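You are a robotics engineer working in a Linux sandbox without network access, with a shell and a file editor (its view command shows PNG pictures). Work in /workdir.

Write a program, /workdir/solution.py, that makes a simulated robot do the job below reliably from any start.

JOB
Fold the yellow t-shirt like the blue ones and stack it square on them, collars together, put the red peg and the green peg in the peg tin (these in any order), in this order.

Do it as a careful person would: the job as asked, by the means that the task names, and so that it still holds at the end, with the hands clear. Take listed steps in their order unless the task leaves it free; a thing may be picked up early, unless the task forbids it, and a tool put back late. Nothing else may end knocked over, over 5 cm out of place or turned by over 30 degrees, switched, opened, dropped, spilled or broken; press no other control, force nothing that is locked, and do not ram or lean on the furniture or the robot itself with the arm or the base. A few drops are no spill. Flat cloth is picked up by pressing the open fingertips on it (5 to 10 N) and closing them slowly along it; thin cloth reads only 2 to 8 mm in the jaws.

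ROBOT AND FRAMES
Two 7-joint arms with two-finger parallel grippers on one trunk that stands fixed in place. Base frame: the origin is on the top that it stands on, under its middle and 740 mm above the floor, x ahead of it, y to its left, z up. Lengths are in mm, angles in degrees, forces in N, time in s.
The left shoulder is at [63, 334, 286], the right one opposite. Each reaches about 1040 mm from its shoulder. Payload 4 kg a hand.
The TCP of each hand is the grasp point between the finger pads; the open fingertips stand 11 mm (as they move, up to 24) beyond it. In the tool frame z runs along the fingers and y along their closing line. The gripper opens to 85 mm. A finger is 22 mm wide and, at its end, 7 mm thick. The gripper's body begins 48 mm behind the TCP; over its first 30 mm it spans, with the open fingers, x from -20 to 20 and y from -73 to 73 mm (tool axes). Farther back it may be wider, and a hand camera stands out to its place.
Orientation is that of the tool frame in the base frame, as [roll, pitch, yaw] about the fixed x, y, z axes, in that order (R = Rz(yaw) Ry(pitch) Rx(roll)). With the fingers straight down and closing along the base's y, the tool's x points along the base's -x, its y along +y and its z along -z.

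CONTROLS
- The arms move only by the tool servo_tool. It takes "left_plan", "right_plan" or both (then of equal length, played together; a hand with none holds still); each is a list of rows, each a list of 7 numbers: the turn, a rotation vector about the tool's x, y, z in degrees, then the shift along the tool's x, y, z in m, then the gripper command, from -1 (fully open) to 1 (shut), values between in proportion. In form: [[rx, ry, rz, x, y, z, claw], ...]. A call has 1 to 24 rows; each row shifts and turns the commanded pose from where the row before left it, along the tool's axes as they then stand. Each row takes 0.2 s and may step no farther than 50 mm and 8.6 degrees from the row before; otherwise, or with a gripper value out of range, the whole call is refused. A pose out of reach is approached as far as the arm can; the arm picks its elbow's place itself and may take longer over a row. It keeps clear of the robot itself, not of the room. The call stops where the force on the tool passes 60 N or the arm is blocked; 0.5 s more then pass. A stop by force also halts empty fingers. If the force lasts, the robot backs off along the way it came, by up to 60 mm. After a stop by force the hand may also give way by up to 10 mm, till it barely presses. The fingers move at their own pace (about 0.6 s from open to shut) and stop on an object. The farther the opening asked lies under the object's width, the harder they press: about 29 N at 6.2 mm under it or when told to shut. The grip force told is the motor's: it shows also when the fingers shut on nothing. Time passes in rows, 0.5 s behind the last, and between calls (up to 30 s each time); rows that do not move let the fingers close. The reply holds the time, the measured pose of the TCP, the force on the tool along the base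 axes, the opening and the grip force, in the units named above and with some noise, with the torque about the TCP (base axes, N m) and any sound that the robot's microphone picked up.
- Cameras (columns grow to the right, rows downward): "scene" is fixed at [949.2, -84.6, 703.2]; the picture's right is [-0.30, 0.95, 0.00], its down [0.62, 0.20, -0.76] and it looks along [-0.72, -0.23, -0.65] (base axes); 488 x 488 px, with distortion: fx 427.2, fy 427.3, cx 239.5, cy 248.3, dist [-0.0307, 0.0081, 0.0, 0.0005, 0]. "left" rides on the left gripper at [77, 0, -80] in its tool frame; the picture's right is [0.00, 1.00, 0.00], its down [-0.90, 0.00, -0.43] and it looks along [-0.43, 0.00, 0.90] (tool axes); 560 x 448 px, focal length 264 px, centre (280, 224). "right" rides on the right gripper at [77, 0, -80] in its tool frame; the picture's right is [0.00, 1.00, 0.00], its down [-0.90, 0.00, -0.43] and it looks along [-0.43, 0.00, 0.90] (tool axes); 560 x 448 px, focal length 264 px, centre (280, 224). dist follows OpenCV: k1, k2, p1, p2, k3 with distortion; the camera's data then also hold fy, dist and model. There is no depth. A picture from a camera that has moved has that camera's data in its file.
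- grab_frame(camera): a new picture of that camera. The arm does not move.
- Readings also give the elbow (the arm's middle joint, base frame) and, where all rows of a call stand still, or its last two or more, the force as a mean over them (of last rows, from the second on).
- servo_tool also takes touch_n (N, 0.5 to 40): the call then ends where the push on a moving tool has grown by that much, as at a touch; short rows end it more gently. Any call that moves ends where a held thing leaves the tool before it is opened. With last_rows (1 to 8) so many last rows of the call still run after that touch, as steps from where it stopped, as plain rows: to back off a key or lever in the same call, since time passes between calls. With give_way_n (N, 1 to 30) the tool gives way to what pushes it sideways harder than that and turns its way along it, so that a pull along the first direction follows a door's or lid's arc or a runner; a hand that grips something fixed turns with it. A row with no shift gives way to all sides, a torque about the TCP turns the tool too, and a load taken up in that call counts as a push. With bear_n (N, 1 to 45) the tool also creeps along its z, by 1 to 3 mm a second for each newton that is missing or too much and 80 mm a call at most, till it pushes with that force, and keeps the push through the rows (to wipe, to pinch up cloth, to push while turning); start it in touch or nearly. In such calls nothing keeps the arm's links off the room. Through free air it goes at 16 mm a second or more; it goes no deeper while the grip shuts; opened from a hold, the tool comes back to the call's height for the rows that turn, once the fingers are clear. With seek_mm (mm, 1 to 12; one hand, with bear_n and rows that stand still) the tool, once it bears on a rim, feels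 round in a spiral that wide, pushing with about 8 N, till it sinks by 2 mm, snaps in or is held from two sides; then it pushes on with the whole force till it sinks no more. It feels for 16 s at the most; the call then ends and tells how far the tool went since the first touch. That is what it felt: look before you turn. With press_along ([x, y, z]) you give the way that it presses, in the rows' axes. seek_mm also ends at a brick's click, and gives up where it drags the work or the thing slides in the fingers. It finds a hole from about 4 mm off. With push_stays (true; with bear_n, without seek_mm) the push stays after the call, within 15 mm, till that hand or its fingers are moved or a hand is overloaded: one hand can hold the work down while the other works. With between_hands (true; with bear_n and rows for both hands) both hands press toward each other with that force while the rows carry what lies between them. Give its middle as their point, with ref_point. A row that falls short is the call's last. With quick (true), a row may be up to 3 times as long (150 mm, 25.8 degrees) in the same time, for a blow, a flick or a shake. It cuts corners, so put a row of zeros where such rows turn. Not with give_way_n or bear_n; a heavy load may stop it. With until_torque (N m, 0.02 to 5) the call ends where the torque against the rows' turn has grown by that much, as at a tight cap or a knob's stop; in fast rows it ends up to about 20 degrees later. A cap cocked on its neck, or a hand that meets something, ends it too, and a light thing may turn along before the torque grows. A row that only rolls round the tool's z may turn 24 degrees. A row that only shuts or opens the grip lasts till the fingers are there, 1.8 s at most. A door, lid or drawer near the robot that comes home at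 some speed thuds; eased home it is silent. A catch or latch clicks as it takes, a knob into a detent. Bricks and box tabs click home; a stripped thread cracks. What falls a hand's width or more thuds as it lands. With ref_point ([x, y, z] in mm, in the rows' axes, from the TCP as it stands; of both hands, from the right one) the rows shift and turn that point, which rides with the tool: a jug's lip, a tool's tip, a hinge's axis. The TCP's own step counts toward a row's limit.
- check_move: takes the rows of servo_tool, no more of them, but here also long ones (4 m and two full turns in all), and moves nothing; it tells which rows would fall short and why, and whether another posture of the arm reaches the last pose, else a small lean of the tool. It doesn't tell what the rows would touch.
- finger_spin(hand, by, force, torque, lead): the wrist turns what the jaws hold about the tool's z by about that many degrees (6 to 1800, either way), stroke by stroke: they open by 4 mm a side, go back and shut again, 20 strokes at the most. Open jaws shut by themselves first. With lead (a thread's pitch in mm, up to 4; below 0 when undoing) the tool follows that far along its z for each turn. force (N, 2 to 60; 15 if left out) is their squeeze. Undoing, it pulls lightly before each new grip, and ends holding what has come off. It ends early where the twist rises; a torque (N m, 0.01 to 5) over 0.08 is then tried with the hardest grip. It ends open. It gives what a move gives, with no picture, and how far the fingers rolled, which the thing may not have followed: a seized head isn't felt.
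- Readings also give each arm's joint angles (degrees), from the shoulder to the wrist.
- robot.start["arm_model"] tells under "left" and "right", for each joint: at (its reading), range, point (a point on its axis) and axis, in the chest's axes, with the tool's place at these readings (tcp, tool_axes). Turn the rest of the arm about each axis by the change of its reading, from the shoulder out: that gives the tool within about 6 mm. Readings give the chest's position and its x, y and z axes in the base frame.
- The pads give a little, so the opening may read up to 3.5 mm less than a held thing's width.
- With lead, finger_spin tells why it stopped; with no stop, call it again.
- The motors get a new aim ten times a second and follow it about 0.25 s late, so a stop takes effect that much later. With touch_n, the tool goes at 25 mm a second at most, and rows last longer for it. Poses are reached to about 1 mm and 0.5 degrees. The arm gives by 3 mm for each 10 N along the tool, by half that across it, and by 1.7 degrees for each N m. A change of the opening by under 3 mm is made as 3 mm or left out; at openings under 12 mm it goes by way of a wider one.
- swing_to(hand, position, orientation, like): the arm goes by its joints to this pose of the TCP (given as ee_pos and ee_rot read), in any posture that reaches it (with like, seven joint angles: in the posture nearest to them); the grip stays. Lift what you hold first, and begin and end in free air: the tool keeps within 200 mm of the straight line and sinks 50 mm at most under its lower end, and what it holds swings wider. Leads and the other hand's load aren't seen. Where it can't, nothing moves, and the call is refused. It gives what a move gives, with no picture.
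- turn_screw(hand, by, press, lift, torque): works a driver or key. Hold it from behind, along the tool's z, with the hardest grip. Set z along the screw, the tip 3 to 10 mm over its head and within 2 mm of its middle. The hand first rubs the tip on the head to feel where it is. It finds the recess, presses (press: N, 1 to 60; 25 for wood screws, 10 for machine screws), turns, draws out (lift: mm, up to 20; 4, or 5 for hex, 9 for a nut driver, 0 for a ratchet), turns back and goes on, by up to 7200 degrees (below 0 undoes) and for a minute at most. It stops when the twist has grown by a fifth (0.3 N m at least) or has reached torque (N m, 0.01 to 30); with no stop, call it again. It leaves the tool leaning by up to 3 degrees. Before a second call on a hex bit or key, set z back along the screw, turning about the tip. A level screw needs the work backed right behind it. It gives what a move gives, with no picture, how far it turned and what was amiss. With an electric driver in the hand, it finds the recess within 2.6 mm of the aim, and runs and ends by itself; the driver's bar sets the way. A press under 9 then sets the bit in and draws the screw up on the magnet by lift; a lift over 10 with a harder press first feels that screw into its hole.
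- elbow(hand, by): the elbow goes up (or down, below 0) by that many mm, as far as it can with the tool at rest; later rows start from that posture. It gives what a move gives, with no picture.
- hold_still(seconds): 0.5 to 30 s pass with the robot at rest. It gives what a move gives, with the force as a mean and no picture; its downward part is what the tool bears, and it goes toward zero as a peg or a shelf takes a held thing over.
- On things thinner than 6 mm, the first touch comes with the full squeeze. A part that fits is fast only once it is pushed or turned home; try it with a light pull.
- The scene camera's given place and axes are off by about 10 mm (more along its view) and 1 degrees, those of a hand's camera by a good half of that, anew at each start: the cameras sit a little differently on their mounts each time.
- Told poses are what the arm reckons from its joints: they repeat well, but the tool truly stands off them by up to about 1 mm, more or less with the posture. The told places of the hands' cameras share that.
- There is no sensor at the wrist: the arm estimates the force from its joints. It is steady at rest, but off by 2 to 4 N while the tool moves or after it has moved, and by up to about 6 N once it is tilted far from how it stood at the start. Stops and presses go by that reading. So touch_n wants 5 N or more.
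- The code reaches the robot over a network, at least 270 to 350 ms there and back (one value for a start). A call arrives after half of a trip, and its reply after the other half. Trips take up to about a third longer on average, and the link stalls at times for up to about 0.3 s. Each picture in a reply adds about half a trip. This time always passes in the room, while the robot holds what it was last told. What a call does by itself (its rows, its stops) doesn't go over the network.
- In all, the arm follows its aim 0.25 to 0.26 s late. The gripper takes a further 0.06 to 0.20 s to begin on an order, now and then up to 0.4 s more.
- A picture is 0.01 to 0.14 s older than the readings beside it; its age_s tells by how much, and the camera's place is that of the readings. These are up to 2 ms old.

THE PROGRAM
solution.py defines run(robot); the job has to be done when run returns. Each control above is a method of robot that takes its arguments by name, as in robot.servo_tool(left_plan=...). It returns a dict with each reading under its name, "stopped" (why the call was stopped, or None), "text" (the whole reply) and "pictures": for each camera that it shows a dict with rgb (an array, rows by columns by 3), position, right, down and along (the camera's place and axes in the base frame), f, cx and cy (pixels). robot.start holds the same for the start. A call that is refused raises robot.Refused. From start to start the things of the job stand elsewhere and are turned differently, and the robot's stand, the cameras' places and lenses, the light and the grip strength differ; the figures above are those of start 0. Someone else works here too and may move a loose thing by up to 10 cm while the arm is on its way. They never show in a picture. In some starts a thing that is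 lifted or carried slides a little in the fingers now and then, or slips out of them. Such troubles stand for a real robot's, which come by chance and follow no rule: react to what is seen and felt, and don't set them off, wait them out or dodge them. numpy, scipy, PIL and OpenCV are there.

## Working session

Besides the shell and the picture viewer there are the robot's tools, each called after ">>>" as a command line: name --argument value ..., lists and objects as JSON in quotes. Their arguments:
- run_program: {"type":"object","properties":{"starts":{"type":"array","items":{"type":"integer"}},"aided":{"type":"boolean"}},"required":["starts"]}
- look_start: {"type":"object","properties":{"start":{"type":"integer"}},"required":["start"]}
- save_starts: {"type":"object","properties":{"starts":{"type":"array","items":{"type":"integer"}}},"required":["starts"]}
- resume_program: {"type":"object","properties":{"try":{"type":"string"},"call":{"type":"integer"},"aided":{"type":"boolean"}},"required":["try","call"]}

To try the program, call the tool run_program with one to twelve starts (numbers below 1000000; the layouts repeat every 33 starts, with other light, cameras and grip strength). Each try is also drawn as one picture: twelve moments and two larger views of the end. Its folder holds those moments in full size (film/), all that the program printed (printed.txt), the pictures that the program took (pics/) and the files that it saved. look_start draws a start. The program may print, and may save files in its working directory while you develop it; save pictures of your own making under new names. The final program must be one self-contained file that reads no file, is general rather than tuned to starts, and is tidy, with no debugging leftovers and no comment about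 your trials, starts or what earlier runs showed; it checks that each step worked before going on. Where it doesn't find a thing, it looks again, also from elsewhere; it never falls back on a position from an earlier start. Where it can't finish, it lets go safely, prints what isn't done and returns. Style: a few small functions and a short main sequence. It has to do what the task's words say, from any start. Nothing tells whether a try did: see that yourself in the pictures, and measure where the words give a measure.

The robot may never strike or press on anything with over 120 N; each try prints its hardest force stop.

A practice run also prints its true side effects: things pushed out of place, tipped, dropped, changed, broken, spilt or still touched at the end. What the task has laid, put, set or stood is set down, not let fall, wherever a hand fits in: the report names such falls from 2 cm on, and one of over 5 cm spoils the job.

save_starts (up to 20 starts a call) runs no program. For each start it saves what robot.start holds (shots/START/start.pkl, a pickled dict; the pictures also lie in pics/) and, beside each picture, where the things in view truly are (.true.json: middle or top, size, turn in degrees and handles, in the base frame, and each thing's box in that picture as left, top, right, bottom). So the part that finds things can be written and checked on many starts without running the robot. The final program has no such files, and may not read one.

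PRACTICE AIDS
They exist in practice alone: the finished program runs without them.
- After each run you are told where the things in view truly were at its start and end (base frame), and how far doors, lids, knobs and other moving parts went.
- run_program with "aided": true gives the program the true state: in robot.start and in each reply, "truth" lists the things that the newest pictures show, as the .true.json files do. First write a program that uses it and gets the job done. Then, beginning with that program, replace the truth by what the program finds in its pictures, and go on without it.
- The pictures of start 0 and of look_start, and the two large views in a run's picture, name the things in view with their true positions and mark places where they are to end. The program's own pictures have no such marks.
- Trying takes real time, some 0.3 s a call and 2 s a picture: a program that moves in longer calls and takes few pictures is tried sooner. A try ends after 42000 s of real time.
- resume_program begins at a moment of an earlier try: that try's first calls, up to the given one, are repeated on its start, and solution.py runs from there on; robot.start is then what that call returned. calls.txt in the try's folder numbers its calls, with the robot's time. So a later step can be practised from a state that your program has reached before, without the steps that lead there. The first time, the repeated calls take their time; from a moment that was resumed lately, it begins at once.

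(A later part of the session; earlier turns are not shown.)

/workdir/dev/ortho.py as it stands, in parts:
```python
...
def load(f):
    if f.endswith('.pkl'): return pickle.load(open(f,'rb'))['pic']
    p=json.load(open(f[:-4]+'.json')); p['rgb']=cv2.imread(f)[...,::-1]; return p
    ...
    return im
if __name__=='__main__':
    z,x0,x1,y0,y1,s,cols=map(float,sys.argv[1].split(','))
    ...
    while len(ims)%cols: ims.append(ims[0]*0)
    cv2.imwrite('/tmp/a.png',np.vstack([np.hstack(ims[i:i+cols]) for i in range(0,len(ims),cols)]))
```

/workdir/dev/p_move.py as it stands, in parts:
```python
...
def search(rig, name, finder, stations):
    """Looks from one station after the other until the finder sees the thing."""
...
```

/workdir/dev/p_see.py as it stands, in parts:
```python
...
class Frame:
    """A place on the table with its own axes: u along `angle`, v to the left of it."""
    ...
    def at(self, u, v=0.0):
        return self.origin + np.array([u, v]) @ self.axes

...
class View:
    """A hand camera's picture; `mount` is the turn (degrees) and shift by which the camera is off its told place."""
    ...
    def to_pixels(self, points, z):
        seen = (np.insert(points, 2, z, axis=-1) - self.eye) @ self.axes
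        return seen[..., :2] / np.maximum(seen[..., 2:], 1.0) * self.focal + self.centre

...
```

>>> run_program --starts '[0,1,2,3,4,5,6,7,8,9,13,15]'

```text
start 0: the program ran to its end; ended at 154 s after 59 calls; force stops 0; side effects: none; picture: runs/009_start0/film.png
truly, at the start (base frame, mm): yellow t-shirt middle [289.0, -125.0, 2.0], its own corners (two of the hem, then the upper outer ends) [[532.0, -275.0, 2.0], [508.0, 57.0, 2.0], [157.0, 118.0, 3.0], [192.0, -385.0, 3.0]], the middle of its top edge [86.0, -140.0, 2.0], 100% lying open; red peg middle [462.0, -472.0, 8.0], turned 28.0 degrees; peg tin top [330.0, -475.0, 4.0], turned 90.0 degrees; green peg middle [480.0, -378.0, 8.0], turned -173.0 degrees; peg tin middle [330.0, -475.0, 20.0], turned 90.0 degrees
truly, at the end (base frame, mm): yellow t-shirt middle [376.0, 224.0, 53.0], its own corners (two of the hem, then the upper outer ends) [[283.0, 155.0, 48.0], [312.0, 271.0, 59.0], [331.0, 245.0, 47.0], [305.0, 220.0, 56.0]], the middle of its top edge [262.0, 219.0, 43.0], 31% lying open; red peg middle [462.0, -472.0, 8.0], turned 28.0 degrees; peg tin top [330.0, -475.0, 4.0], turned 90.0 degrees; green peg middle [480.0, -378.0, 8.0], turned -173.0 degrees; folded blue t-shirt middle [370.0, 232.0, 31.0], turned 92.0 degrees; folded blue t-shirt middle [372.0, 228.0, 10.0], turned 89.0 degrees; dark tray middle [345.0, 500.0, 13.0], turned 90.0 degrees

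start 1: the program ran to its end; ended at 151 s after 59 calls; force stops 0; side effects: none; picture: runs/009_start1/film.png
truly, at the start (base frame, mm): yellow t-shirt middle [289.0, -125.0, 2.0], its own corners (two of the hem, then the upper outer ends) [[532.0, -275.0, 2.0], [508.0, 57.0, 2.0], [157.0, 118.0, 3.0], [192.0, -385.0, 3.0]], the middle of its top edge [86.0, -140.0, 2.0], 100% lying open; red peg middle [390.0, -378.0, 8.0], turned 159.0 degrees; peg tin top [330.0, -475.0, 4.0], turned 90.0 degrees; green peg middle [480.0, -509.0, 8.0], turned -26.0 degrees; peg tin middle [330.0, -475.0, 20.0], turned 90.0 degrees; folded blue t-shirt middle [359.0, 251.0, 31.0], turned 102.0 degrees
truly, at the end (base frame, mm): yellow t-shirt middle [360.0, 260.0, 51.0], its own corners (two of the hem, then the upper outer ends) [[287.0, 181.0, 48.0], [272.0, 333.0, 35.0], [255.0, 276.0, 43.0], [298.0, 255.0, 55.0]], the middle of its top edge [252.0, 231.0, 43.0], 33% lying open; red peg middle [390.0, -378.0, 8.0], turned 159.0 degrees; peg tin top [330.0, -475.0, 4.0], turned 90.0 degrees; green peg middle [480.0, -509.0, 8.0], turned -26.0 degrees; folded blue t-shirt middle [359.0, 251.0, 31.0], turned 102.0 degrees; folded blue t-shirt middle [359.0, 242.0, 10.0], turned 99.0 degrees; dark tray middle [345.0, 500.0, 13.0], turned 90.0 degrees

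start 2: the program ran to its end; ended at 150 s after 60 calls; force stops 0; side effects: none; picture: runs/009_start2/film.png
truly, at the start (base frame, mm): yellow t-shirt middle [289.0, -125.0, 2.0], its own corners (two of the hem, then the upper outer ends) [[532.0, -275.0, 2.0], [508.0, 57.0, 2.0], [157.0, 118.0, 3.0], [192.0, -385.0, 3.0]], the middle of its top edge [86.0, -140.0, 2.0], 100% lying open; red peg middle [440.0, -334.0, 8.0], turned -148.0 degrees; peg tin top [330.0, -475.0, 4.0], turned 90.0 degrees; green peg middle [459.0, -401.0, 8.0], turned -164.0 degrees; peg tin middle [330.0, -475.0, 20.0], turned 90.0 degrees; folded blue t-shirt middle [320.0, 260.0, 31.0], turned 87.0 degrees; folded blue t-shirt middle [322.0, 260.0, 10.0], turned 85.0 degrees
truly, at the end (base frame, mm): yellow t-shirt middle [325.0, 259.0, 53.0], its own corners (two of the hem, then the upper outer ends) [[228.0, 206.0, 47.0], [224.0, 319.0, 48.0], [284.0, 245.0, 47.0], [261.0, 279.0, 52.0]], the middle of its top edge [215.0, 278.0, 44.0], 30% lying open; red peg middle [440.0, -334.0, 8.0], turned -148.0 degrees; peg tin top [330.0, -475.0, 4.0], turned 90.0 degrees; green peg middle [459.0, -401.0, 8.0], turned -164.0 degrees; folded blue t-shirt middle [320.0, 260.0, 31.0], turned 87.0 degrees; folded blue t-shirt middle [322.0, 260.0, 10.0], turned 85.0 degrees; dark tray middle [345.0, 500.0, 13.0], turned 90.0 degrees

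start 3: the program ran to its end; ended at 154 s after 60 calls; force stops 0; side effects: none; picture: runs/009_start3/film.png
truly, at the start (base frame, mm): yellow t-shirt middle [289.0, -125.0, 2.0], its own corners (two of the hem, then the upper outer ends) [[532.0, -275.0, 2.0], [508.0, 57.0, 2.0], [157.0, 118.0, 3.0], [192.0, -385.0, 3.0]], the middle of its top edge [86.0, -140.0, 2.0], 100% lying open; red peg middle [486.0, -494.0, 8.0], turned 56.0 degrees; peg tin top [330.0, -475.0, 4.0], turned 90.0 degrees; green peg middle [434.0, -349.0, 8.0], turned -172.0 degrees; peg tin middle [330.0, -475.0, 20.0], turned 90.0 degrees; folded blue t-shirt middle [346.0, 256.0, 31.0], turned 86.0 degrees; folded blue t-shirt middle [347.0, 257.0, 10.0], turned 83.0 degrees
truly, at the end (base frame, mm): yellow t-shirt middle [348.0, 253.0, 52.0], its own corners (two of the hem, then the upper outer ends) [[248.0, 191.0, 45.0], [246.0, 324.0, 46.0], [298.0, 240.0, 47.0], [280.0, 259.0, 49.0]], the middle of its top edge [240.0, 275.0, 43.0], 31% lying open; red peg middle [486.0, -494.0, 8.0], turned 56.0 degrees; peg tin top [330.0, -475.0, 4.0], turned 90.0 degrees; green peg middle [434.0, -349.0, 8.0], turned -172.0 degrees; folded blue t-shirt middle [346.0, 256.0, 31.0], turned 86.0 degrees; folded blue t-shirt middle [347.0, 257.0, 10.0], turned 83.0 degrees; dark tray middle [345.0, 500.0, 13.0], turned 90.0 degrees

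start 4: the program ran to its end; ended at 160 s after 60 calls; force stops 0; side effects: none; picture: runs/009_start4/film.png
truly, at the start (base frame, mm): yellow t-shirt middle [289.0, -125.0, 2.0], its own corners (two of the hem, then the upper outer ends) [[532.0, -275.0, 2.0], [508.0, 57.0, 2.0], [157.0, 118.0, 3.0], [192.0, -385.0, 3.0]], the middle of its top edge [86.0, -140.0, 2.0], 100% lying open; red peg middle [434.0, -402.0, 8.0], turned 89.0 degrees; peg tin top [330.0, -475.0, 4.0], turned 90.0 degrees; green peg middle [528.0, -463.0, 8.0], turned 56.0 degrees; peg tin middle [330.0, -475.0, 20.0], turned 90.0 degrees; folded blue t-shirt middle [381.0, 244.0, 31.0], turned 75.0 degrees; folded blue t-shirt middle [382.0, 241.0, 10.0], turned 72.0 degrees
truly, at the end (base frame, mm): yellow t-shirt middle [383.0, 233.0, 54.0], its own corners (two of the hem, then the upper outer ends) [[267.0, 181.0, 49.0], [301.0, 320.0, 48.0], [336.0, 243.0, 46.0], [331.0, 276.0, 57.0]], the middle of its top edge [277.0, 258.0, 43.0], 30% lying open; red peg middle [434.0, -402.0, 8.0], turned 89.0 degrees; peg tin top [330.0, -475.0, 4.0], turned 90.0 degrees; green peg middle [528.0, -463.0, 8.0], turned 56.0 degrees; folded blue t-shirt middle [381.0, 244.0, 31.0], turned 75.0 degrees; folded blue t-shirt middle [382.0, 241.0, 10.0], turned 72.0 degrees; dark tray middle [345.0, 500.0, 13.0], turned 90.0 degrees

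start 5: the program ran to its end; ended at 160 s after 60 calls; force stops 0; side effects: none; picture: runs/009_start5/film.png
truly, at the start (base frame, mm): yellow t-shirt middle [301.0, -146.0, 2.0], its own corners (two of the hem, then the upper outer ends) [[547.0, -290.0, 2.0], [516.0, 42.0, 2.0], [163.0, 95.0, 3.0], [211.0, -408.0, 3.0]], the middle of its top edge [99.0, -165.0, 2.0], 100% lying open; red peg middle [457.0, -383.0, 8.0], turned 108.0 degrees; peg tin top [330.0, -475.0, 4.0], turned 90.0 degrees; green peg middle [514.0, -483.0, 8.0], turned -97.0 degrees; peg tin middle [330.0, -475.0, 20.0], turned 90.0 degrees; folded blue t-shirt middle [262.0, 252.0, 31.0], turned 87.0 degrees; folded blue t-shirt middle [264.0, 251.0, 10.0], turned 85.0 degrees
truly, at the end (base frame, mm): yellow t-shirt middle [270.0, 244.0, 53.0], its own corners (two of the hem, then the upper outer ends) [[170.0, 156.0, 31.0], [166.0, 313.0, 53.0], [220.0, 235.0, 47.0], [208.0, 256.0, 60.0]], the middle of its top edge [160.0, 255.0, 45.0], 30% lying open; red peg middle [457.0, -383.0, 8.0], turned 108.0 degrees; peg tin top [330.0, -475.0, 4.0], turned 90.0 degrees; green peg middle [514.0, -483.0, 8.0], turned -97.0 degrees; folded blue t-shirt middle [263.0, 252.0, 31.0], turned 87.0 degrees; folded blue t-shirt middle [264.0, 251.0, 10.0], turned 85.0 degrees; dark tray middle [345.0, 500.0, 13.0], turned 90.0 degrees

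start 6: the program ran to its end; ended at 155 s after 60 calls; force stops 0; side effects: none; picture: runs/009_start6/film.png
truly, at the start (base frame, mm): yellow t-shirt middle [289.0, -125.0, 2.0], its own corners (two of the hem, then the upper outer ends) [[532.0, -275.0, 2.0], [508.0, 57.0, 2.0], [157.0, 118.0, 3.0], [192.0, -385.0, 3.0]], the middle of its top edge [86.0, -140.0, 2.0], 100% lying open; red peg middle [501.0, -507.0, 8.0], turned -72.0 degrees; peg tin top [330.0, -475.0, 4.0], turned 90.0 degrees; green peg middle [472.0, -377.0, 8.0], turned -146.0 degrees; peg tin middle [330.0, -475.0, 20.0], turned 90.0 degrees; folded blue t-shirt middle [349.0, 222.0, 31.0], turned 89.0 degrees; folded blue t-shirt middle [351.0, 221.0, 10.0], turned 86.0 degrees
truly, at the end (base frame, mm): yellow t-shirt middle [355.0, 217.0, 52.0], its own corners (two of the hem, then the upper outer ends) [[251.0, 125.0, 44.0], [252.0, 291.0, 51.0], [312.0, 232.0, 46.0], [291.0, 231.0, 51.0]], the middle of its top edge [244.0, 222.0, 43.0], 31% lying open; red peg middle [501.0, -507.0, 8.0], turned -72.0 degrees; peg tin top [330.0, -475.0, 4.0], turned 90.0 degrees; green peg middle [472.0, -377.0, 8.0], turned -146.0 degrees; folded blue t-shirt middle [349.0, 222.0, 31.0], turned 89.0 degrees; folded blue t-shirt middle [351.0, 221.0, 10.0], turned 86.0 degrees; dark tray middle [345.0, 500.0, 13.0], turned 90.0 degrees

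start 7: the program ran to its end; ended at 147 s after 60 calls; force stops 0; side effects: none; picture: runs/009_start7/film.png
truly, at the start (base frame, mm): yellow t-shirt middle [289.0, -125.0, 2.0], its own corners (two of the hem, then the upper outer ends) [[532.0, -275.0, 2.0], [508.0, 57.0, 2.0], [157.0, 118.0, 3.0], [192.0, -385.0, 3.0]], the middle of its top edge [86.0, -140.0, 2.0], 100% lying open; red peg middle [505.0, -482.0, 8.0], turned 39.0 degrees; peg tin top [330.0, -475.0, 4.0], turned 90.0 degrees; green peg middle [483.0, -336.0, 8.0], turned -166.0 degrees; peg tin middle [330.0, -475.0, 20.0], turned 90.0 degrees; folded blue t-shirt middle [367.0, 256.0, 31.0], turned 78.0 degrees; folded blue t-shirt middle [369.0, 256.0, 10.0], turned 76.0 degrees
truly, at the end (base frame, mm): yellow t-shirt middle [369.0, 256.0, 53.0], its own corners (two of the hem, then the upper outer ends) [[263.0, 215.0, 49.0], [277.0, 328.0, 52.0], [325.0, 249.0, 50.0], [304.0, 288.0, 53.0]], the middle of its top edge [262.0, 297.0, 44.0], 30% lying open; red peg middle [505.0, -482.0, 8.0], turned 39.0 degrees; peg tin top [330.0, -475.0, 4.0], turned 90.0 degrees; green peg middle [483.0, -336.0, 8.0], turned -166.0 degrees; folded blue t-shirt middle [367.0, 256.0, 31.0], turned 78.0 degrees; folded blue t-shirt middle [369.0, 256.0, 10.0], turned 76.0 degrees; dark tray middle [345.0, 500.0, 13.0], turned 90.0 degrees

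start 8: the program ran to its end; ended at 154 s after 60 calls; force stops 0; side effects: none; picture: runs/009_start8/film.png
truly, at the start (base frame, mm): yellow t-shirt middle [289.0, -125.0, 2.0], its own corners (two of the hem, then the upper outer ends) [[532.0, -275.0, 2.0], [508.0, 57.0, 2.0], [157.0, 118.0, 3.0], [192.0, -385.0, 3.0]], the middle of its top edge [86.0, -140.0, 2.0], 100% lying open; red peg middle [496.0, -498.0, 8.0], turned -3.0 degrees; peg tin top [330.0, -475.0, 4.0], turned 90.0 degrees; green peg middle [498.0, -331.0, 8.0], turned 18.0 degrees; folded blue t-shirt middle [369.0, 239.0, 31.0], turned 84.0 degrees; folded blue t-shirt middle [370.0, 241.0, 10.0], turned 82.0 degrees; peg tin middle [330.0, -475.0, 20.0], turned 90.0 degrees
truly, at the end (base frame, mm): yellow t-shirt middle [369.0, 238.0, 52.0], its own corners (two of the hem, then the upper outer ends) [[266.0, 189.0, 51.0], [270.0, 294.0, 49.0], [319.0, 210.0, 47.0], [315.0, 268.0, 57.0]], the middle of its top edge [258.0, 255.0, 47.0], 29% lying open; red peg middle [496.0, -498.0, 8.0], turned -3.0 degrees; peg tin top [330.0, -475.0, 4.0], turned 90.0 degrees; green peg middle [498.0, -331.0, 8.0], turned 18.0 degrees; folded blue t-shirt middle [369.0, 239.0, 31.0], turned 84.0 degrees; folded blue t-shirt middle [370.0, 241.0, 10.0], turned 82.0 degrees; dark tray middle [345.0, 500.0, 13.0], turned 90.0 degrees

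start 9: the program ran to its end; ended at 158 s after 59 calls; force stops 0; side effects: none; picture: runs/009_start9/film.png
truly, at the start (base frame, mm): yellow t-shirt middle [289.0, -125.0, 2.0], its own corners (two of the hem, then the upper outer ends) [[532.0, -275.0, 2.0], [508.0, 57.0, 2.0], [157.0, 118.0, 3.0], [192.0, -385.0, 3.0]], the middle of its top edge [86.0, -140.0, 2.0], 100% lying open; red peg middle [446.0, -514.0, 8.0], turned -62.0 degrees; peg tin top [330.0, -475.0, 4.0], turned 90.0 degrees; green peg middle [435.0, -340.0, 8.0], turned -164.0 degrees; peg tin middle [330.0, -475.0, 20.0], turned 90.0 degrees
truly, at the end (base frame, mm): yellow t-shirt middle [305.0, 267.0, 50.0], its own corners (two of the hem, then the upper outer ends) [[226.0, 185.0, 46.0], [244.0, 325.0, 43.0], [202.0, 313.0, 39.0], [246.0, 266.0, 48.0]], the middle of its top edge [203.0, 253.0, 39.0], 32% lying open; red peg middle [446.0, -514.0, 8.0], turned -62.0 degrees; peg tin top [330.0, -475.0, 4.0], turned 90.0 degrees; green peg middle [435.0, -340.0, 8.0], turned -164.0 degrees; folded blue t-shirt middle [318.0, 265.0, 31.0], turned 97.0 degrees; folded blue t-shirt middle [318.0, 257.0, 10.0], turned 94.0 degrees; dark tray middle [345.0, 500.0, 13.0], turned 90.0 degrees; green cloth middle [341.0, 791.0, 24.0], its own corners [[347.0, 778.0, 3.0], [374.0, 885.0, 4.0], [377.0, 777.0, 22.0], [333.0, 666.0, 3.0]], 20% lying open

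start 13: the program ran to its end; ended at 158 s after 58 calls; force stops 0; side effects: none; picture: runs/009_start13/film.png
truly, at the start (base frame, mm): yellow t-shirt middle [289.0, -125.0, 2.0], its own corners (two of the hem, then the upper outer ends) [[532.0, -275.0, 2.0], [508.0, 57.0, 2.0], [157.0, 118.0, 3.0], [192.0, -385.0, 3.0]], the middle of its top edge [86.0, -140.0, 2.0], 100% lying open; red peg middle [508.0, -496.0, 8.0], turned -128.0 degrees; peg tin top [330.0, -475.0, 4.0], turned 90.0 degrees; green peg middle [490.0, -300.0, 8.0], turned 175.0 degrees; peg tin middle [330.0, -475.0, 20.0], turned 90.0 degrees; folded blue t-shirt middle [402.0, 252.0, 31.0], turned 97.0 degrees; folded blue t-shirt middle [402.0, 245.0, 10.0], turned 94.0 degrees
truly, at the end (base frame, mm): yellow t-shirt middle [408.0, 252.0, 53.0], its own corners (two of the hem, then the upper outer ends) [[311.0, 179.0, 51.0], [299.0, 282.0, 54.0], [368.0, 222.0, 52.0], [347.0, 271.0, 61.0]], the middle of its top edge [297.0, 253.0, 50.0], 30% lying open; red peg middle [508.0, -496.0, 8.0], turned -128.0 degrees; peg tin top [330.0, -475.0, 4.0], turned 90.0 degrees; green peg middle [490.0, -300.0, 8.0], turned 175.0 degrees; folded blue t-shirt middle [402.0, 252.0, 31.0], turned 97.0 degrees; folded blue t-shirt middle [402.0, 245.0, 10.0], turned 94.0 degrees; dark tray middle [345.0, 500.0, 13.0], turned 90.0 degrees
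ng, self.aim["right"][5] and OPEN)]})
    ~~~~~~~^^^^^^^^^^^^^^^^^^^^^^^^^^^^^^^^^^^^^^^^^^^^^^^^^^^^^^^^^^^^^^^^^^^^
  File "solution.py", line 667, in _go2
    ok = _go(self, ways, *a, **k)
  File "solution.py", line 393, in go
    self.state = self.robot.servo_tool(**plans, **options)
                 ~~~~~~~~~~~~~~~~~~~~~^^^^^^^^^^^^^^^^^^^^
           ~~~~~~~~~~~~^^
Refused: row 1 steps farther than a row can; nothing moved

start 15: the program ran to its end; ended at 153 s after 60 calls; force stops 0; side effects: none; picture: runs/009_start15/film.png
truly, at the start (base frame, mm): yellow t-shirt middle [289.0, -125.0, 2.0], its own corners (two of the hem, then the upper outer ends) [[532.0, -275.0, 2.0], [508.0, 57.0, 2.0], [157.0, 118.0, 3.0], [192.0, -385.0, 3.0]], the middle of its top edge [86.0, -140.0, 2.0], 100% lying open; red peg middle [468.0, -477.0, 8.0], turned -5.0 degrees; peg tin top [330.0, -475.0, 4.0], turned 90.0 degrees; green peg middle [376.0, -406.0, 8.0], turned 174.0 degrees; peg tin middle [330.0, -475.0, 20.0], turned 90.0 degrees
truly, at the end (base frame, mm): yellow t-shirt middle [326.0, 240.0, 52.0], its own corners (two of the hem, then the upper outer ends) [[218.0, 181.0, 45.0], [230.0, 292.0, 47.0], [256.0, 239.0, 47.0], [280.0, 269.0, 59.0]], the middle of its top edge [216.0, 262.0, 43.0], 30% lying open; red peg middle [468.0, -477.0, 8.0], turned -5.0 degrees; peg tin top [330.0, -475.0, 4.0], turned 90.0 degrees; green peg middle [376.0, -406.0, 8.0], turned 174.0 degrees; folded blue t-shirt middle [324.0, 240.0, 31.0], turned 82.0 degrees; folded blue t-shirt middle [326.0, 242.0, 10.0], turned 80.0 degrees; dark tray middle [345.0, 500.0, 13.0], turned 90.0 degrees
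```

```bash
cd /workdir; for s in 0 1 2 3 4 5 6 7 8 9 13 15; do echo "== $s"; grep -E "w0|top \[|GO|strip" runs/009_start$s/log.txt | cut -c1-230; done; grep -v shot runs/009_start0/log.txt | cut -c1-250
cat > dev/tops.py <<'EOF'
import sys,glob,pickle,cv2,numpy as np,re
exec(''.join(open(f'/workdir/dev/p_{n}.py').read() for n in ('head','const','see')))
def ortho(f,z,c,half,s,ang=0):
    d=pickle.load(open(f,'rb')); v=View(d['pic'],d['mount'])
    a=np.arange(-half[0],half[0],s); b=np.arange(-half[1],half[1],s)
    g=c+np.stack(np.meshgrid(a,b,indexing='ij'),-1)@Frame(0,ang).axes
    px=v.to_pixels(g,z).astype('f4')
    return cv2.remap(np.ascontiguousarray(d['pic']['rgb'][...,::-1]),px[...,0],px[...,1],cv2.INTER_CUBIC)
if __name__=='__main__':
    run=int(sys.argv[1]); k=int(sys.argv[2]); ims=[]
    for d in sorted(glob.glob(f'/workdir/runs/{run:03d}_*'),key=lambda d:int(d.split('start')[1])):
        log=open(d+'/log.txt').read()
        m=re.search(r'pile Frame\(origin=array\(\[(.*?)\]\), angle=np.float64\((.*?)\)\)',log); t=re.search(r'shot (\d+) right\n\S+ top \[',log)
        if not m or not t: continue
        F=Frame(np.array(eval(m.group(1))),float(m.group(2)))
        fs=sorted(glob.glob(d+'/shot*right.pkl')); i=[n for n,f in enumerate(fs) if int(f.split('shot_')[1][:2])==int(t.group(1))][0]
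        im=ortho(fs[min(i+k,len(fs)-1)],55,F.at(110),(155,140),0.62,F.angle)
        h,w=im.shape[:2]
        cv2.rectangle(im,(int(w/2-94.5/.62),int(h/2-114.5/.62)),(int(w/2+94.5/.62),int(h/2+114.5/.62)),(0,0,255),1)
        cv2.putText(im,d.split('/')[-1],(2,14),0,0.5,(0,0,160),1); ims.append(im)
    while len(ims)%4: ims.append(ims[0]*0)
    cv2.imwrite('/tmp/a.png',np.vstack([np.hstack(ims[i:i+4]) for i in range(0,len(ims),4)]))
EOF
python3 dev/tops.py 9 0
```

```text
== 0
0/0 {'w0': 30, 'back': 0, 'depth': 25, 'wiggle': 0.0, 'end_z': 14, 'lean': 0.14, 'short': 0}
103/1472 strip Frame(origin=array([ 88. , -73.8]), angle=np.float64(4.12272367623342)) 442.77 191.64
144/3032 top [-13.3 -16.6] 3.91 235.51 207.79 [ -11.7 -122. ] [222.5  97.3]
== 1
0/0 {'w0': 30, 'back': 0, 'depth': 48, 'wiggle': 0.0002, 'end_z': 14, 'lean': 0.14, 'short': 0}
100/1723 strip Frame(origin=array([ 87. , -79.2]), angle=np.float64(6.073540057252131)) 446.26 190.17
141/3252 top [-10.4   5. ] 0.03 233.37 218.83 [ -10.4 -114.7] [223.4 123.4]
== 2
0/0 {'w0': 30, 'back': 80, 'depth': 25, 'wiggle': 0.0002, 'end_z': 14, 'lean': 0.14, 'short': 0}
95/1474 strip Frame(origin=array([ 86.1, -79.8]), angle=np.float64(6.121036692646129)) 443.04 187.07
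140/3366 top [-10.2   3.1] -0.62 230.09 201.86 [ -10.6 -110.2] [221.4 115.1]
== 3
0/0 {'w0': 30, 'back': 80, 'depth': 48, 'wiggle': 0.0002, 'end_z': 14, 'lean': 0.14, 'short': 0}
102/1450 strip Frame(origin=array([ 83.6, -85.3]), angle=np.float64(6.338527210577212)) 442.76 185.64
144/3143 top [-10.6  -0. ] 0.16 229.94 208.21 [ -10.5 -116.6] [220.8 115.6]
== 4
0/0 {'w0': 42, 'back': 0, 'depth': 25, 'wiggle': 0.0, 'end_z': 14, 'lean': 0.14, 'short': 0}
106/1530 strip Frame(origin=array([ 86.2, -72.3]), angle=np.float64(4.2523250625889375)) 442.03 177.49
150/3084 top [ -8.7 -14.2] 2.55 230.21 197.68 [ -11.1 -118.1] [221.4  95.3]
== 5
0/0 {'w0': 42, 'back': 0, 'depth': 48, 'wiggle': 0.0002, 'end_z': 14, 'lean': 0.14, 'short': 0}
104/1928 strip Frame(origin=array([  96.6, -105.5]), angle=np.float64(7.223424866332294)) 445.03 188.1
150/3591 top [-11.6  -1.9] -0.04 235.03 201.42 [ -11.5 -110.4] [225.4 104.5]
== 6
0/0 {'w0': 42, 'back': 80, 'depth': 25, 'wiggle': 0.0002, 'end_z': 14, 'lean': 0.14, 'short': 0}
100/1350 strip Frame(origin=array([ 83.7, -76.8]), angle=np.float64(4.562297402533744)) 443.93 189.8
146/3160 top [-9.2 -2.6] 0.3 230.4 203.53 [  -9.5 -111.7] [222.1 109.4]
== 7
0/0 {'w0': 42, 'back': 80, 'depth': 48, 'wiggle': 0.0002, 'end_z': 14, 'lean': 0.14, 'short': 0}
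96/1824 strip Frame(origin=array([ 87.4, -81.4]), angle=np.float64(6.644627317732443)) 441.42 183.51
138/3447 top [-13.9   6.3] -1.16 230.75 199.2 [ -14.6 -102.7] [217.6 112.7]
== 8
0/0 {'w0': 55, 'back': 0, 'depth': 25, 'wiggle': 0.0, 'end_z': 14, 'lean': 0.14, 'short': 0}
102/1430 strip Frame(origin=array([ 86.2, -82.1]), angle=np.float64(6.580255723798587)) 444.41 187.96
145/3058 top [-16.5   0.9] -0.22 230.77 199.96 [ -16.7 -110. ] [215.3 109.6]
== 9
0/0 {'w0': 55, 'back': 0, 'depth': 48, 'wiggle': 0.0002, 'end_z': 14, 'lean': 0.14, 'short': 0}
102/1775 strip Frame(origin=array([ 86.7, -84. ]), angle=np.float64(6.624473184635605)) 442.44 180.56
148/3380 GO False None ['right hand out of reach, approached as far as the arm can: row 22 (row 22: the arm would meet the other arm; short by 8.0 mm and 7.0 degrees)'] {'right': (array([327.2, 241.8, 276.3,  90. ,   0. ,  85. ]),
148/3383 top [-14.7   4.8] 0.45 221.86 220.47 [ -14.3 -112. ] [209.6 123.9]
== 13
0/0 {'w0': 55, 'back': 80, 'depth': 25, 'wiggle': 0.0002, 'end_z': 14, 'lean': 0.14, 'short': 0}
107/2050 strip Frame(origin=array([ 79.9, -82.2]), angle=np.float64(5.3479640147891985)) 445.78 185.73
155/3667 top [-10.9   3.7] -1.57 231.45 198.77 [ -12.1 -106.1] [223.7 109.3]
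157/3672 GO False None ['right hand out of reach, approached as far as the arm can: row 1 (row 1: joint 4 at its end (1 is at the shoulder); short by 6.0 mm and 8.0 degrees)'] {'right': (array([405.6, 234.3, 288. , -60. ,   0. ,  
== 15
0/0 {'w0': 55, 'back': 80, 'depth': 48, 'wiggle': 0.0002, 'end_z': 14, 'lean': 0.14, 'short': 0}
102/1577 strip Frame(origin=array([ 83.2, -81.5]), angle=np.float64(5.738020984796464)) 444.03 181.66
144/3368 top [-11.9   7. ] -1.94 229.39 203.34 [ -13.5 -102.6] [217.5 110.2]
0/0 {'w0': 30, 'back': 0, 'depth': 25, 'wiggle': 0.0, 'end_z': 14, 'lean': 0.14, 'short': 0}
27/74 mount [-0.   0.7 -0.5 -1.2 -4.1 -1.7] 0.36
32/87 shirt Frame(origin=array([  86.5, -140.3]), angle=np.float64(4.295156580114867)) 435.88
39/174 press | l [105.8 -44.9   2.8   4.3   0.   30. ] F[-0.3, -0.1, 7.5] w30.4 g0.4 | r [493.4 -17.2   2.6   4.3   0.   30. ] F[-2.0, -1.2, 7.1] w30.4 g0.0
48/561 shut | l [105.8 -45.5   3.7   4.3   0.    0. ] F[0.0, 0.3, 7.1] w4.4 g6.3 | r [493.5 -17.1   3.5   4.3   0.    0. ] F[-0.4, -1.3, 6.8] w5.2 g4.0
51/667 top | l [ 131.7 -169.5  164.7    4.3    0.     0. ] F[0.1, 0.5, -1.9] w4.0 g5.6 | r [ 516.1 -142.4  162.3    4.3    0.     0. ] F[0.0, 2.0, -1.9] w4.8 g3.8
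54/792 laid | l [118.3   9.6  16.8   4.3   0.    0. ] F[1.1, 0.9, -0.4] w4.0 g5.0 | r [503.4  36.8  16.9   4.3   0.    0. ] F[-0.8, -0.8, -1.2] w4.8 g3.0
65/851 shirt Frame(origin=array([ 98.2, -71.5]), angle=np.float64(3.812461325889192)) 1.1 [np.float64(97.0), np.float64(98.0), np.float64(100.0), np.float64(99.0), np.float64(101.0)]
72/910 press | l [ 132.6 -162.7    2.8    3.8    0.    30. ] F[0.6, 1.0, 7.3] w30.0 g0.9 | r [ 518.4 -136.7    2.8    3.8    0.    30. ] F[-0.3, 0.1, 6.6] w30.0 g0.1
80/1174 shut | l [ 133.1 -163.9    3.7    3.8    0.     0. ] F[1.5, 0.1, 6.9] w5.2 g4.6 | r [ 519.5 -136.4    3.5    3.8    0.     0. ] F[0.9, 0.0, 7.5] w4.4 g6.3
83/1274 top | l [120.5  28.9 164.5   3.8   0.    0. ] F[0.3, -0.5, -0.8] w3.6 g28.6 | r [503.6  54.2 163.4   3.8   0.    0. ] F[-0.8, -1.2, -2.4] w4.4 g5.9
86/1391 laid | l [ 130.6 -150.9   15.5    3.8    0.     0. ] F[0.1, -1.0, 1.6] w3.6 g28.7 | r [ 517.4 -125.    17.1    3.8    0.     0. ] F[-0.4, 0.3, -1.1] w4.4 g6.4
98/1457 pile Frame(origin=array([260.8, 225.3]), angle=np.float64(3.1887202938384576)) 220.91 180.53
103/1472 strip Frame(origin=array([ 88. , -73.8]), angle=np.float64(4.12272367623342)) 442.77 191.64
110/1518 press | l [314.1  10.1   7.6  94.1   0.   30. ] F[0.2, -1.5, 0.5] w29.6 g0.0 | r [ 323.5 -124.9    9.3  -85.9    0.    30. ] F[0.7, 0.7, 0.8] w30.0 g0.1
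119/2189 shut | l [315.    9.    5.2  94.1   0.    0. ] F[-0.1, -0.3, 7.1] w5.2 g3.4 | r [ 324.7 -124.2    5.8  -85.9    0.     0. ] F[0.4, 0.3, 7.1] w6.7 g8.1
122/2355 hang | l [312.2  10.8 270.4  94.1   0.    0. ] F[-0.1, -0.2, -1.8] w3.1 g28.4 | r [ 323.2 -126.   270.2  -85.9    0.     0. ] F[-1.2, 0.3, -2.1] w6.1 g6.2
126/2617 over | l [234.7 291.8 272.9  93.2  26.4   0. ] F[-0.3, -0.8, -0.1] w2.7 g28.4 | r [243.7 156.8 270.6 -86.8 -26.4   0. ] F[1.0, -0.9, -3.8] w5.7 g4.2
132/2891 laid | l [468.7 303.9  56.7  93.2   0.    0. ] F[-1.0, -0.1, 0.7] w2.7 g29.0 | r [475.1 168.2  56.5 -86.8  -0.    0. ] F[-0.2, 0.5, 0.1] w5.7 g4.9
144/3032 top [-13.3 -16.6] 3.91 235.51 207.79 [ -11.7 -122. ] [222.5  97.3]
```

View /tmp/a.png

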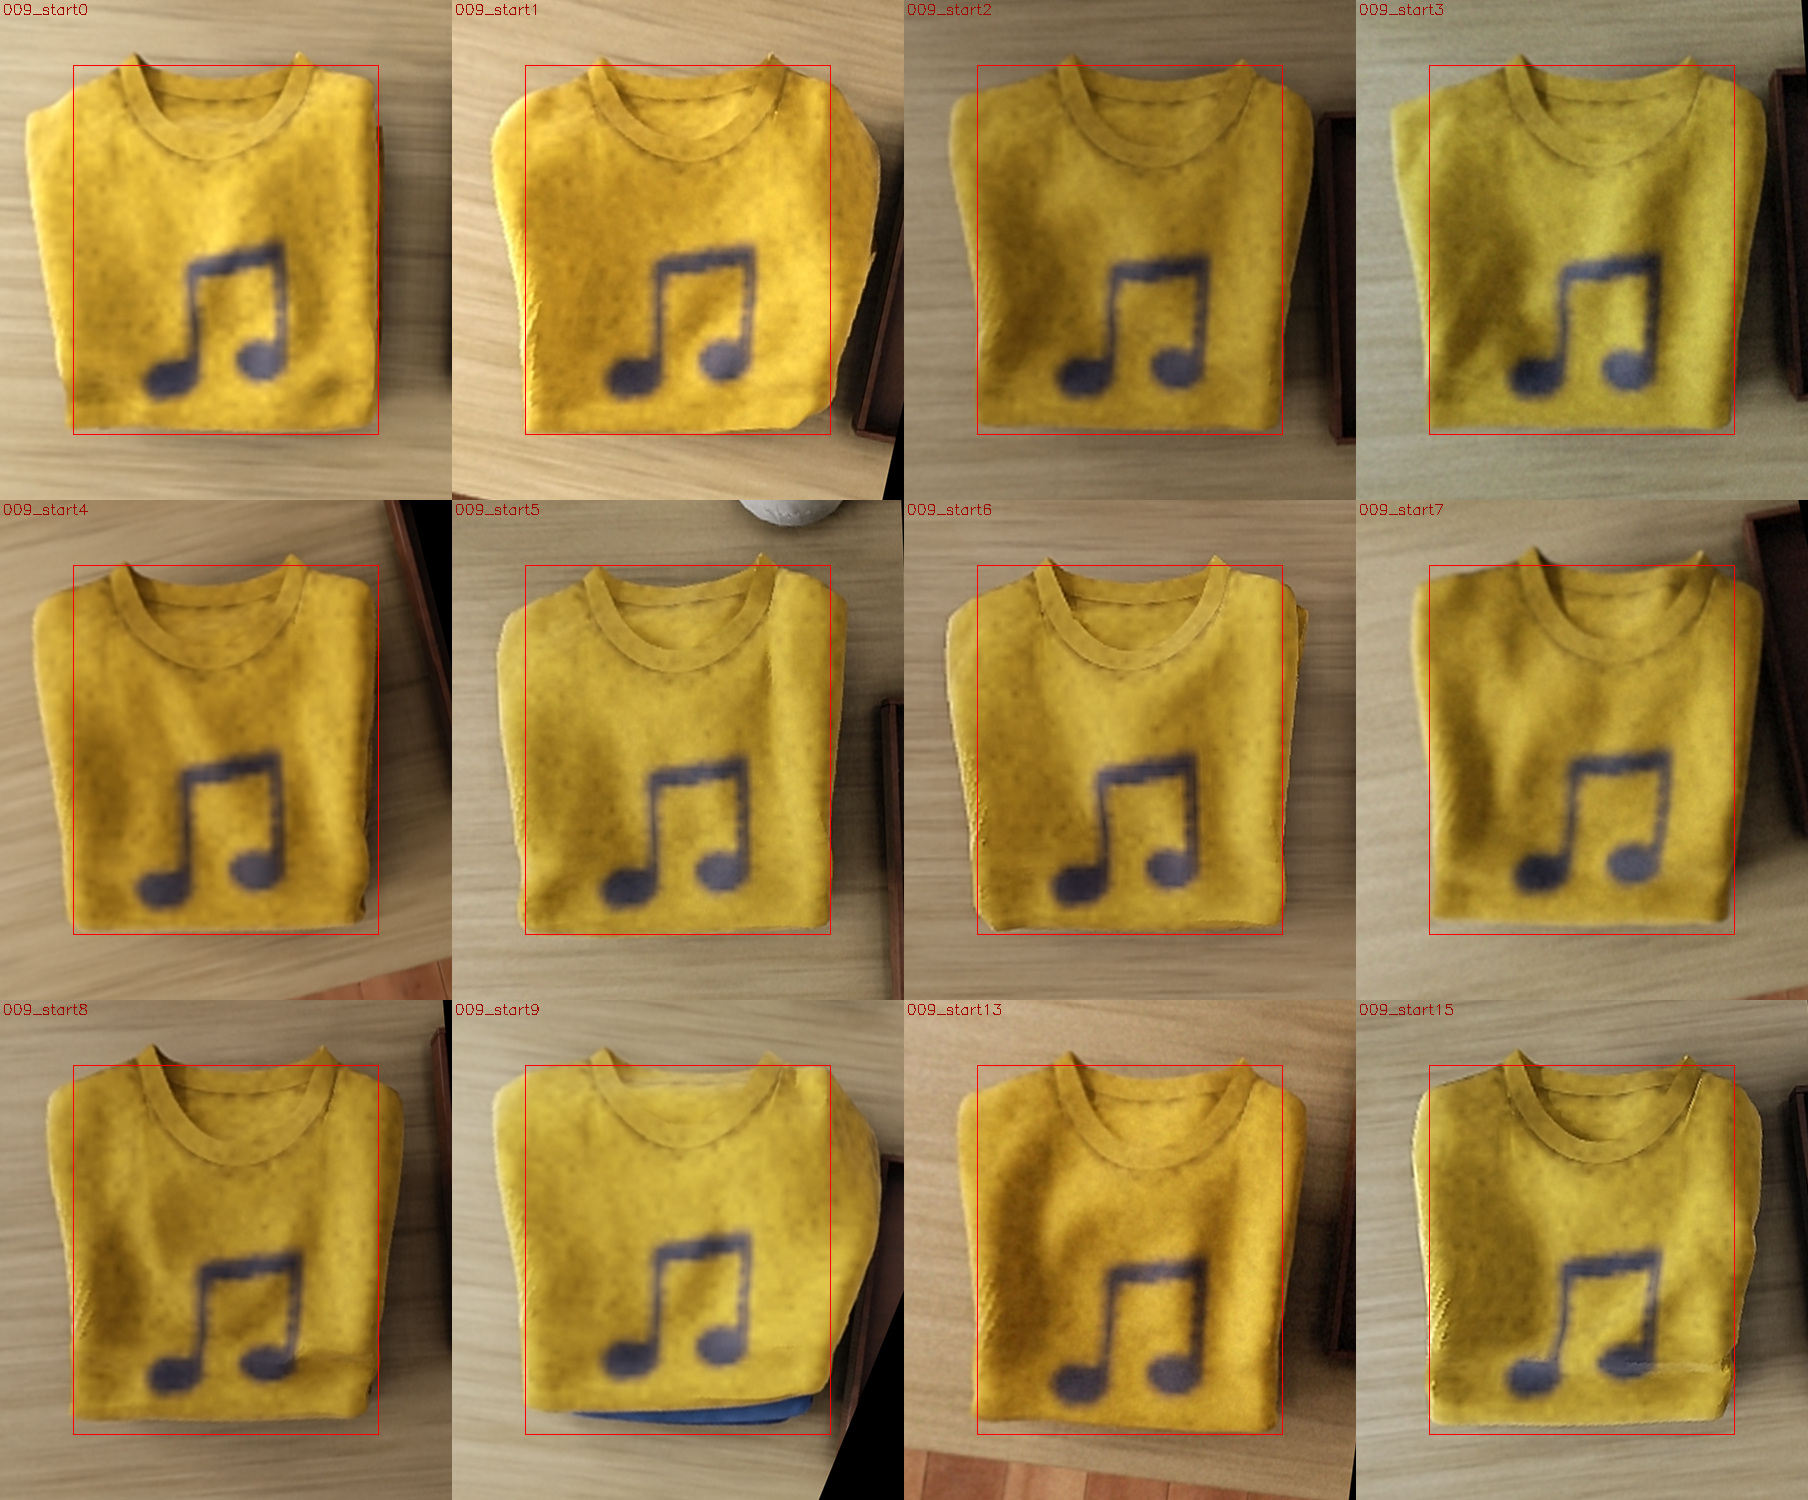

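```bash
cd /workdir; ls runs/009_start2/*.pkl | xargs -n1 basename | tr '\n' ' '; cat > dev/grid.py <<'EOF'
import sys,glob,pickle,cv2,numpy as np
# grid.py cols scale globs...
cols=int(sys.argv[1]); s=float(sys.argv[2]); W,H=int(560*s),int(448*s); ims=[]
for g in sys.argv[3:]:
    for f in sorted(glob.glob(g)):
        im=np.ascontiguousarray(pickle.load(open(f,'rb'))['pic']['rgb'][...,::-1]) if f.endswith('pkl') else cv2.imread(f)
        k=min(W/im.shape[1],H/im.shape[0]); im=cv2.resize(im,None,fx=k,fy=k,interpolation=cv2.INTER_CUBIC if k>1 else cv2.INTER_AREA)
        o=np.zeros((H,W,3),np.uint8); o[:im.shape[0],:im.shape[1]]=im[:H,:W]
        cv2.putText(o,f[5:-4].replace('start','').replace('shot_',''),(4,16),0,0.5,(0,0,255),2); ims.append(o)
while len(ims)%cols: ims.append(np.zeros((H,W,3),np.uint8))
cv2.imwrite('/tmp/a.png',np.vstack([np.hstack(ims[i:i+cols]) for i in range(0,len(ims),cols)]))
EOF
python3 dev/grid.py 4 0.9 runs/009_start2/shot_{10,11,12,13,14,15,18,19}* runs/009_start1/shot_{10,11,12,13}*
```

```text
shot_01_right.pkl shot_02_right.pkl shot_03_right.pkl shot_04_right.pkl shot_05_right.pkl shot_06_right.pkl shot_07_right.pkl shot_08_right.pkl shot_09_right.pkl shot_10_scene.pkl shot_11_right.pkl shot_12_scene.pkl shot_13_right.pkl shot_14_scene.pkl shot_15_right.pkl shot_16_right.pkl shot_17_scene.pkl shot_18_right.pkl shot_19_right.pkl 
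```

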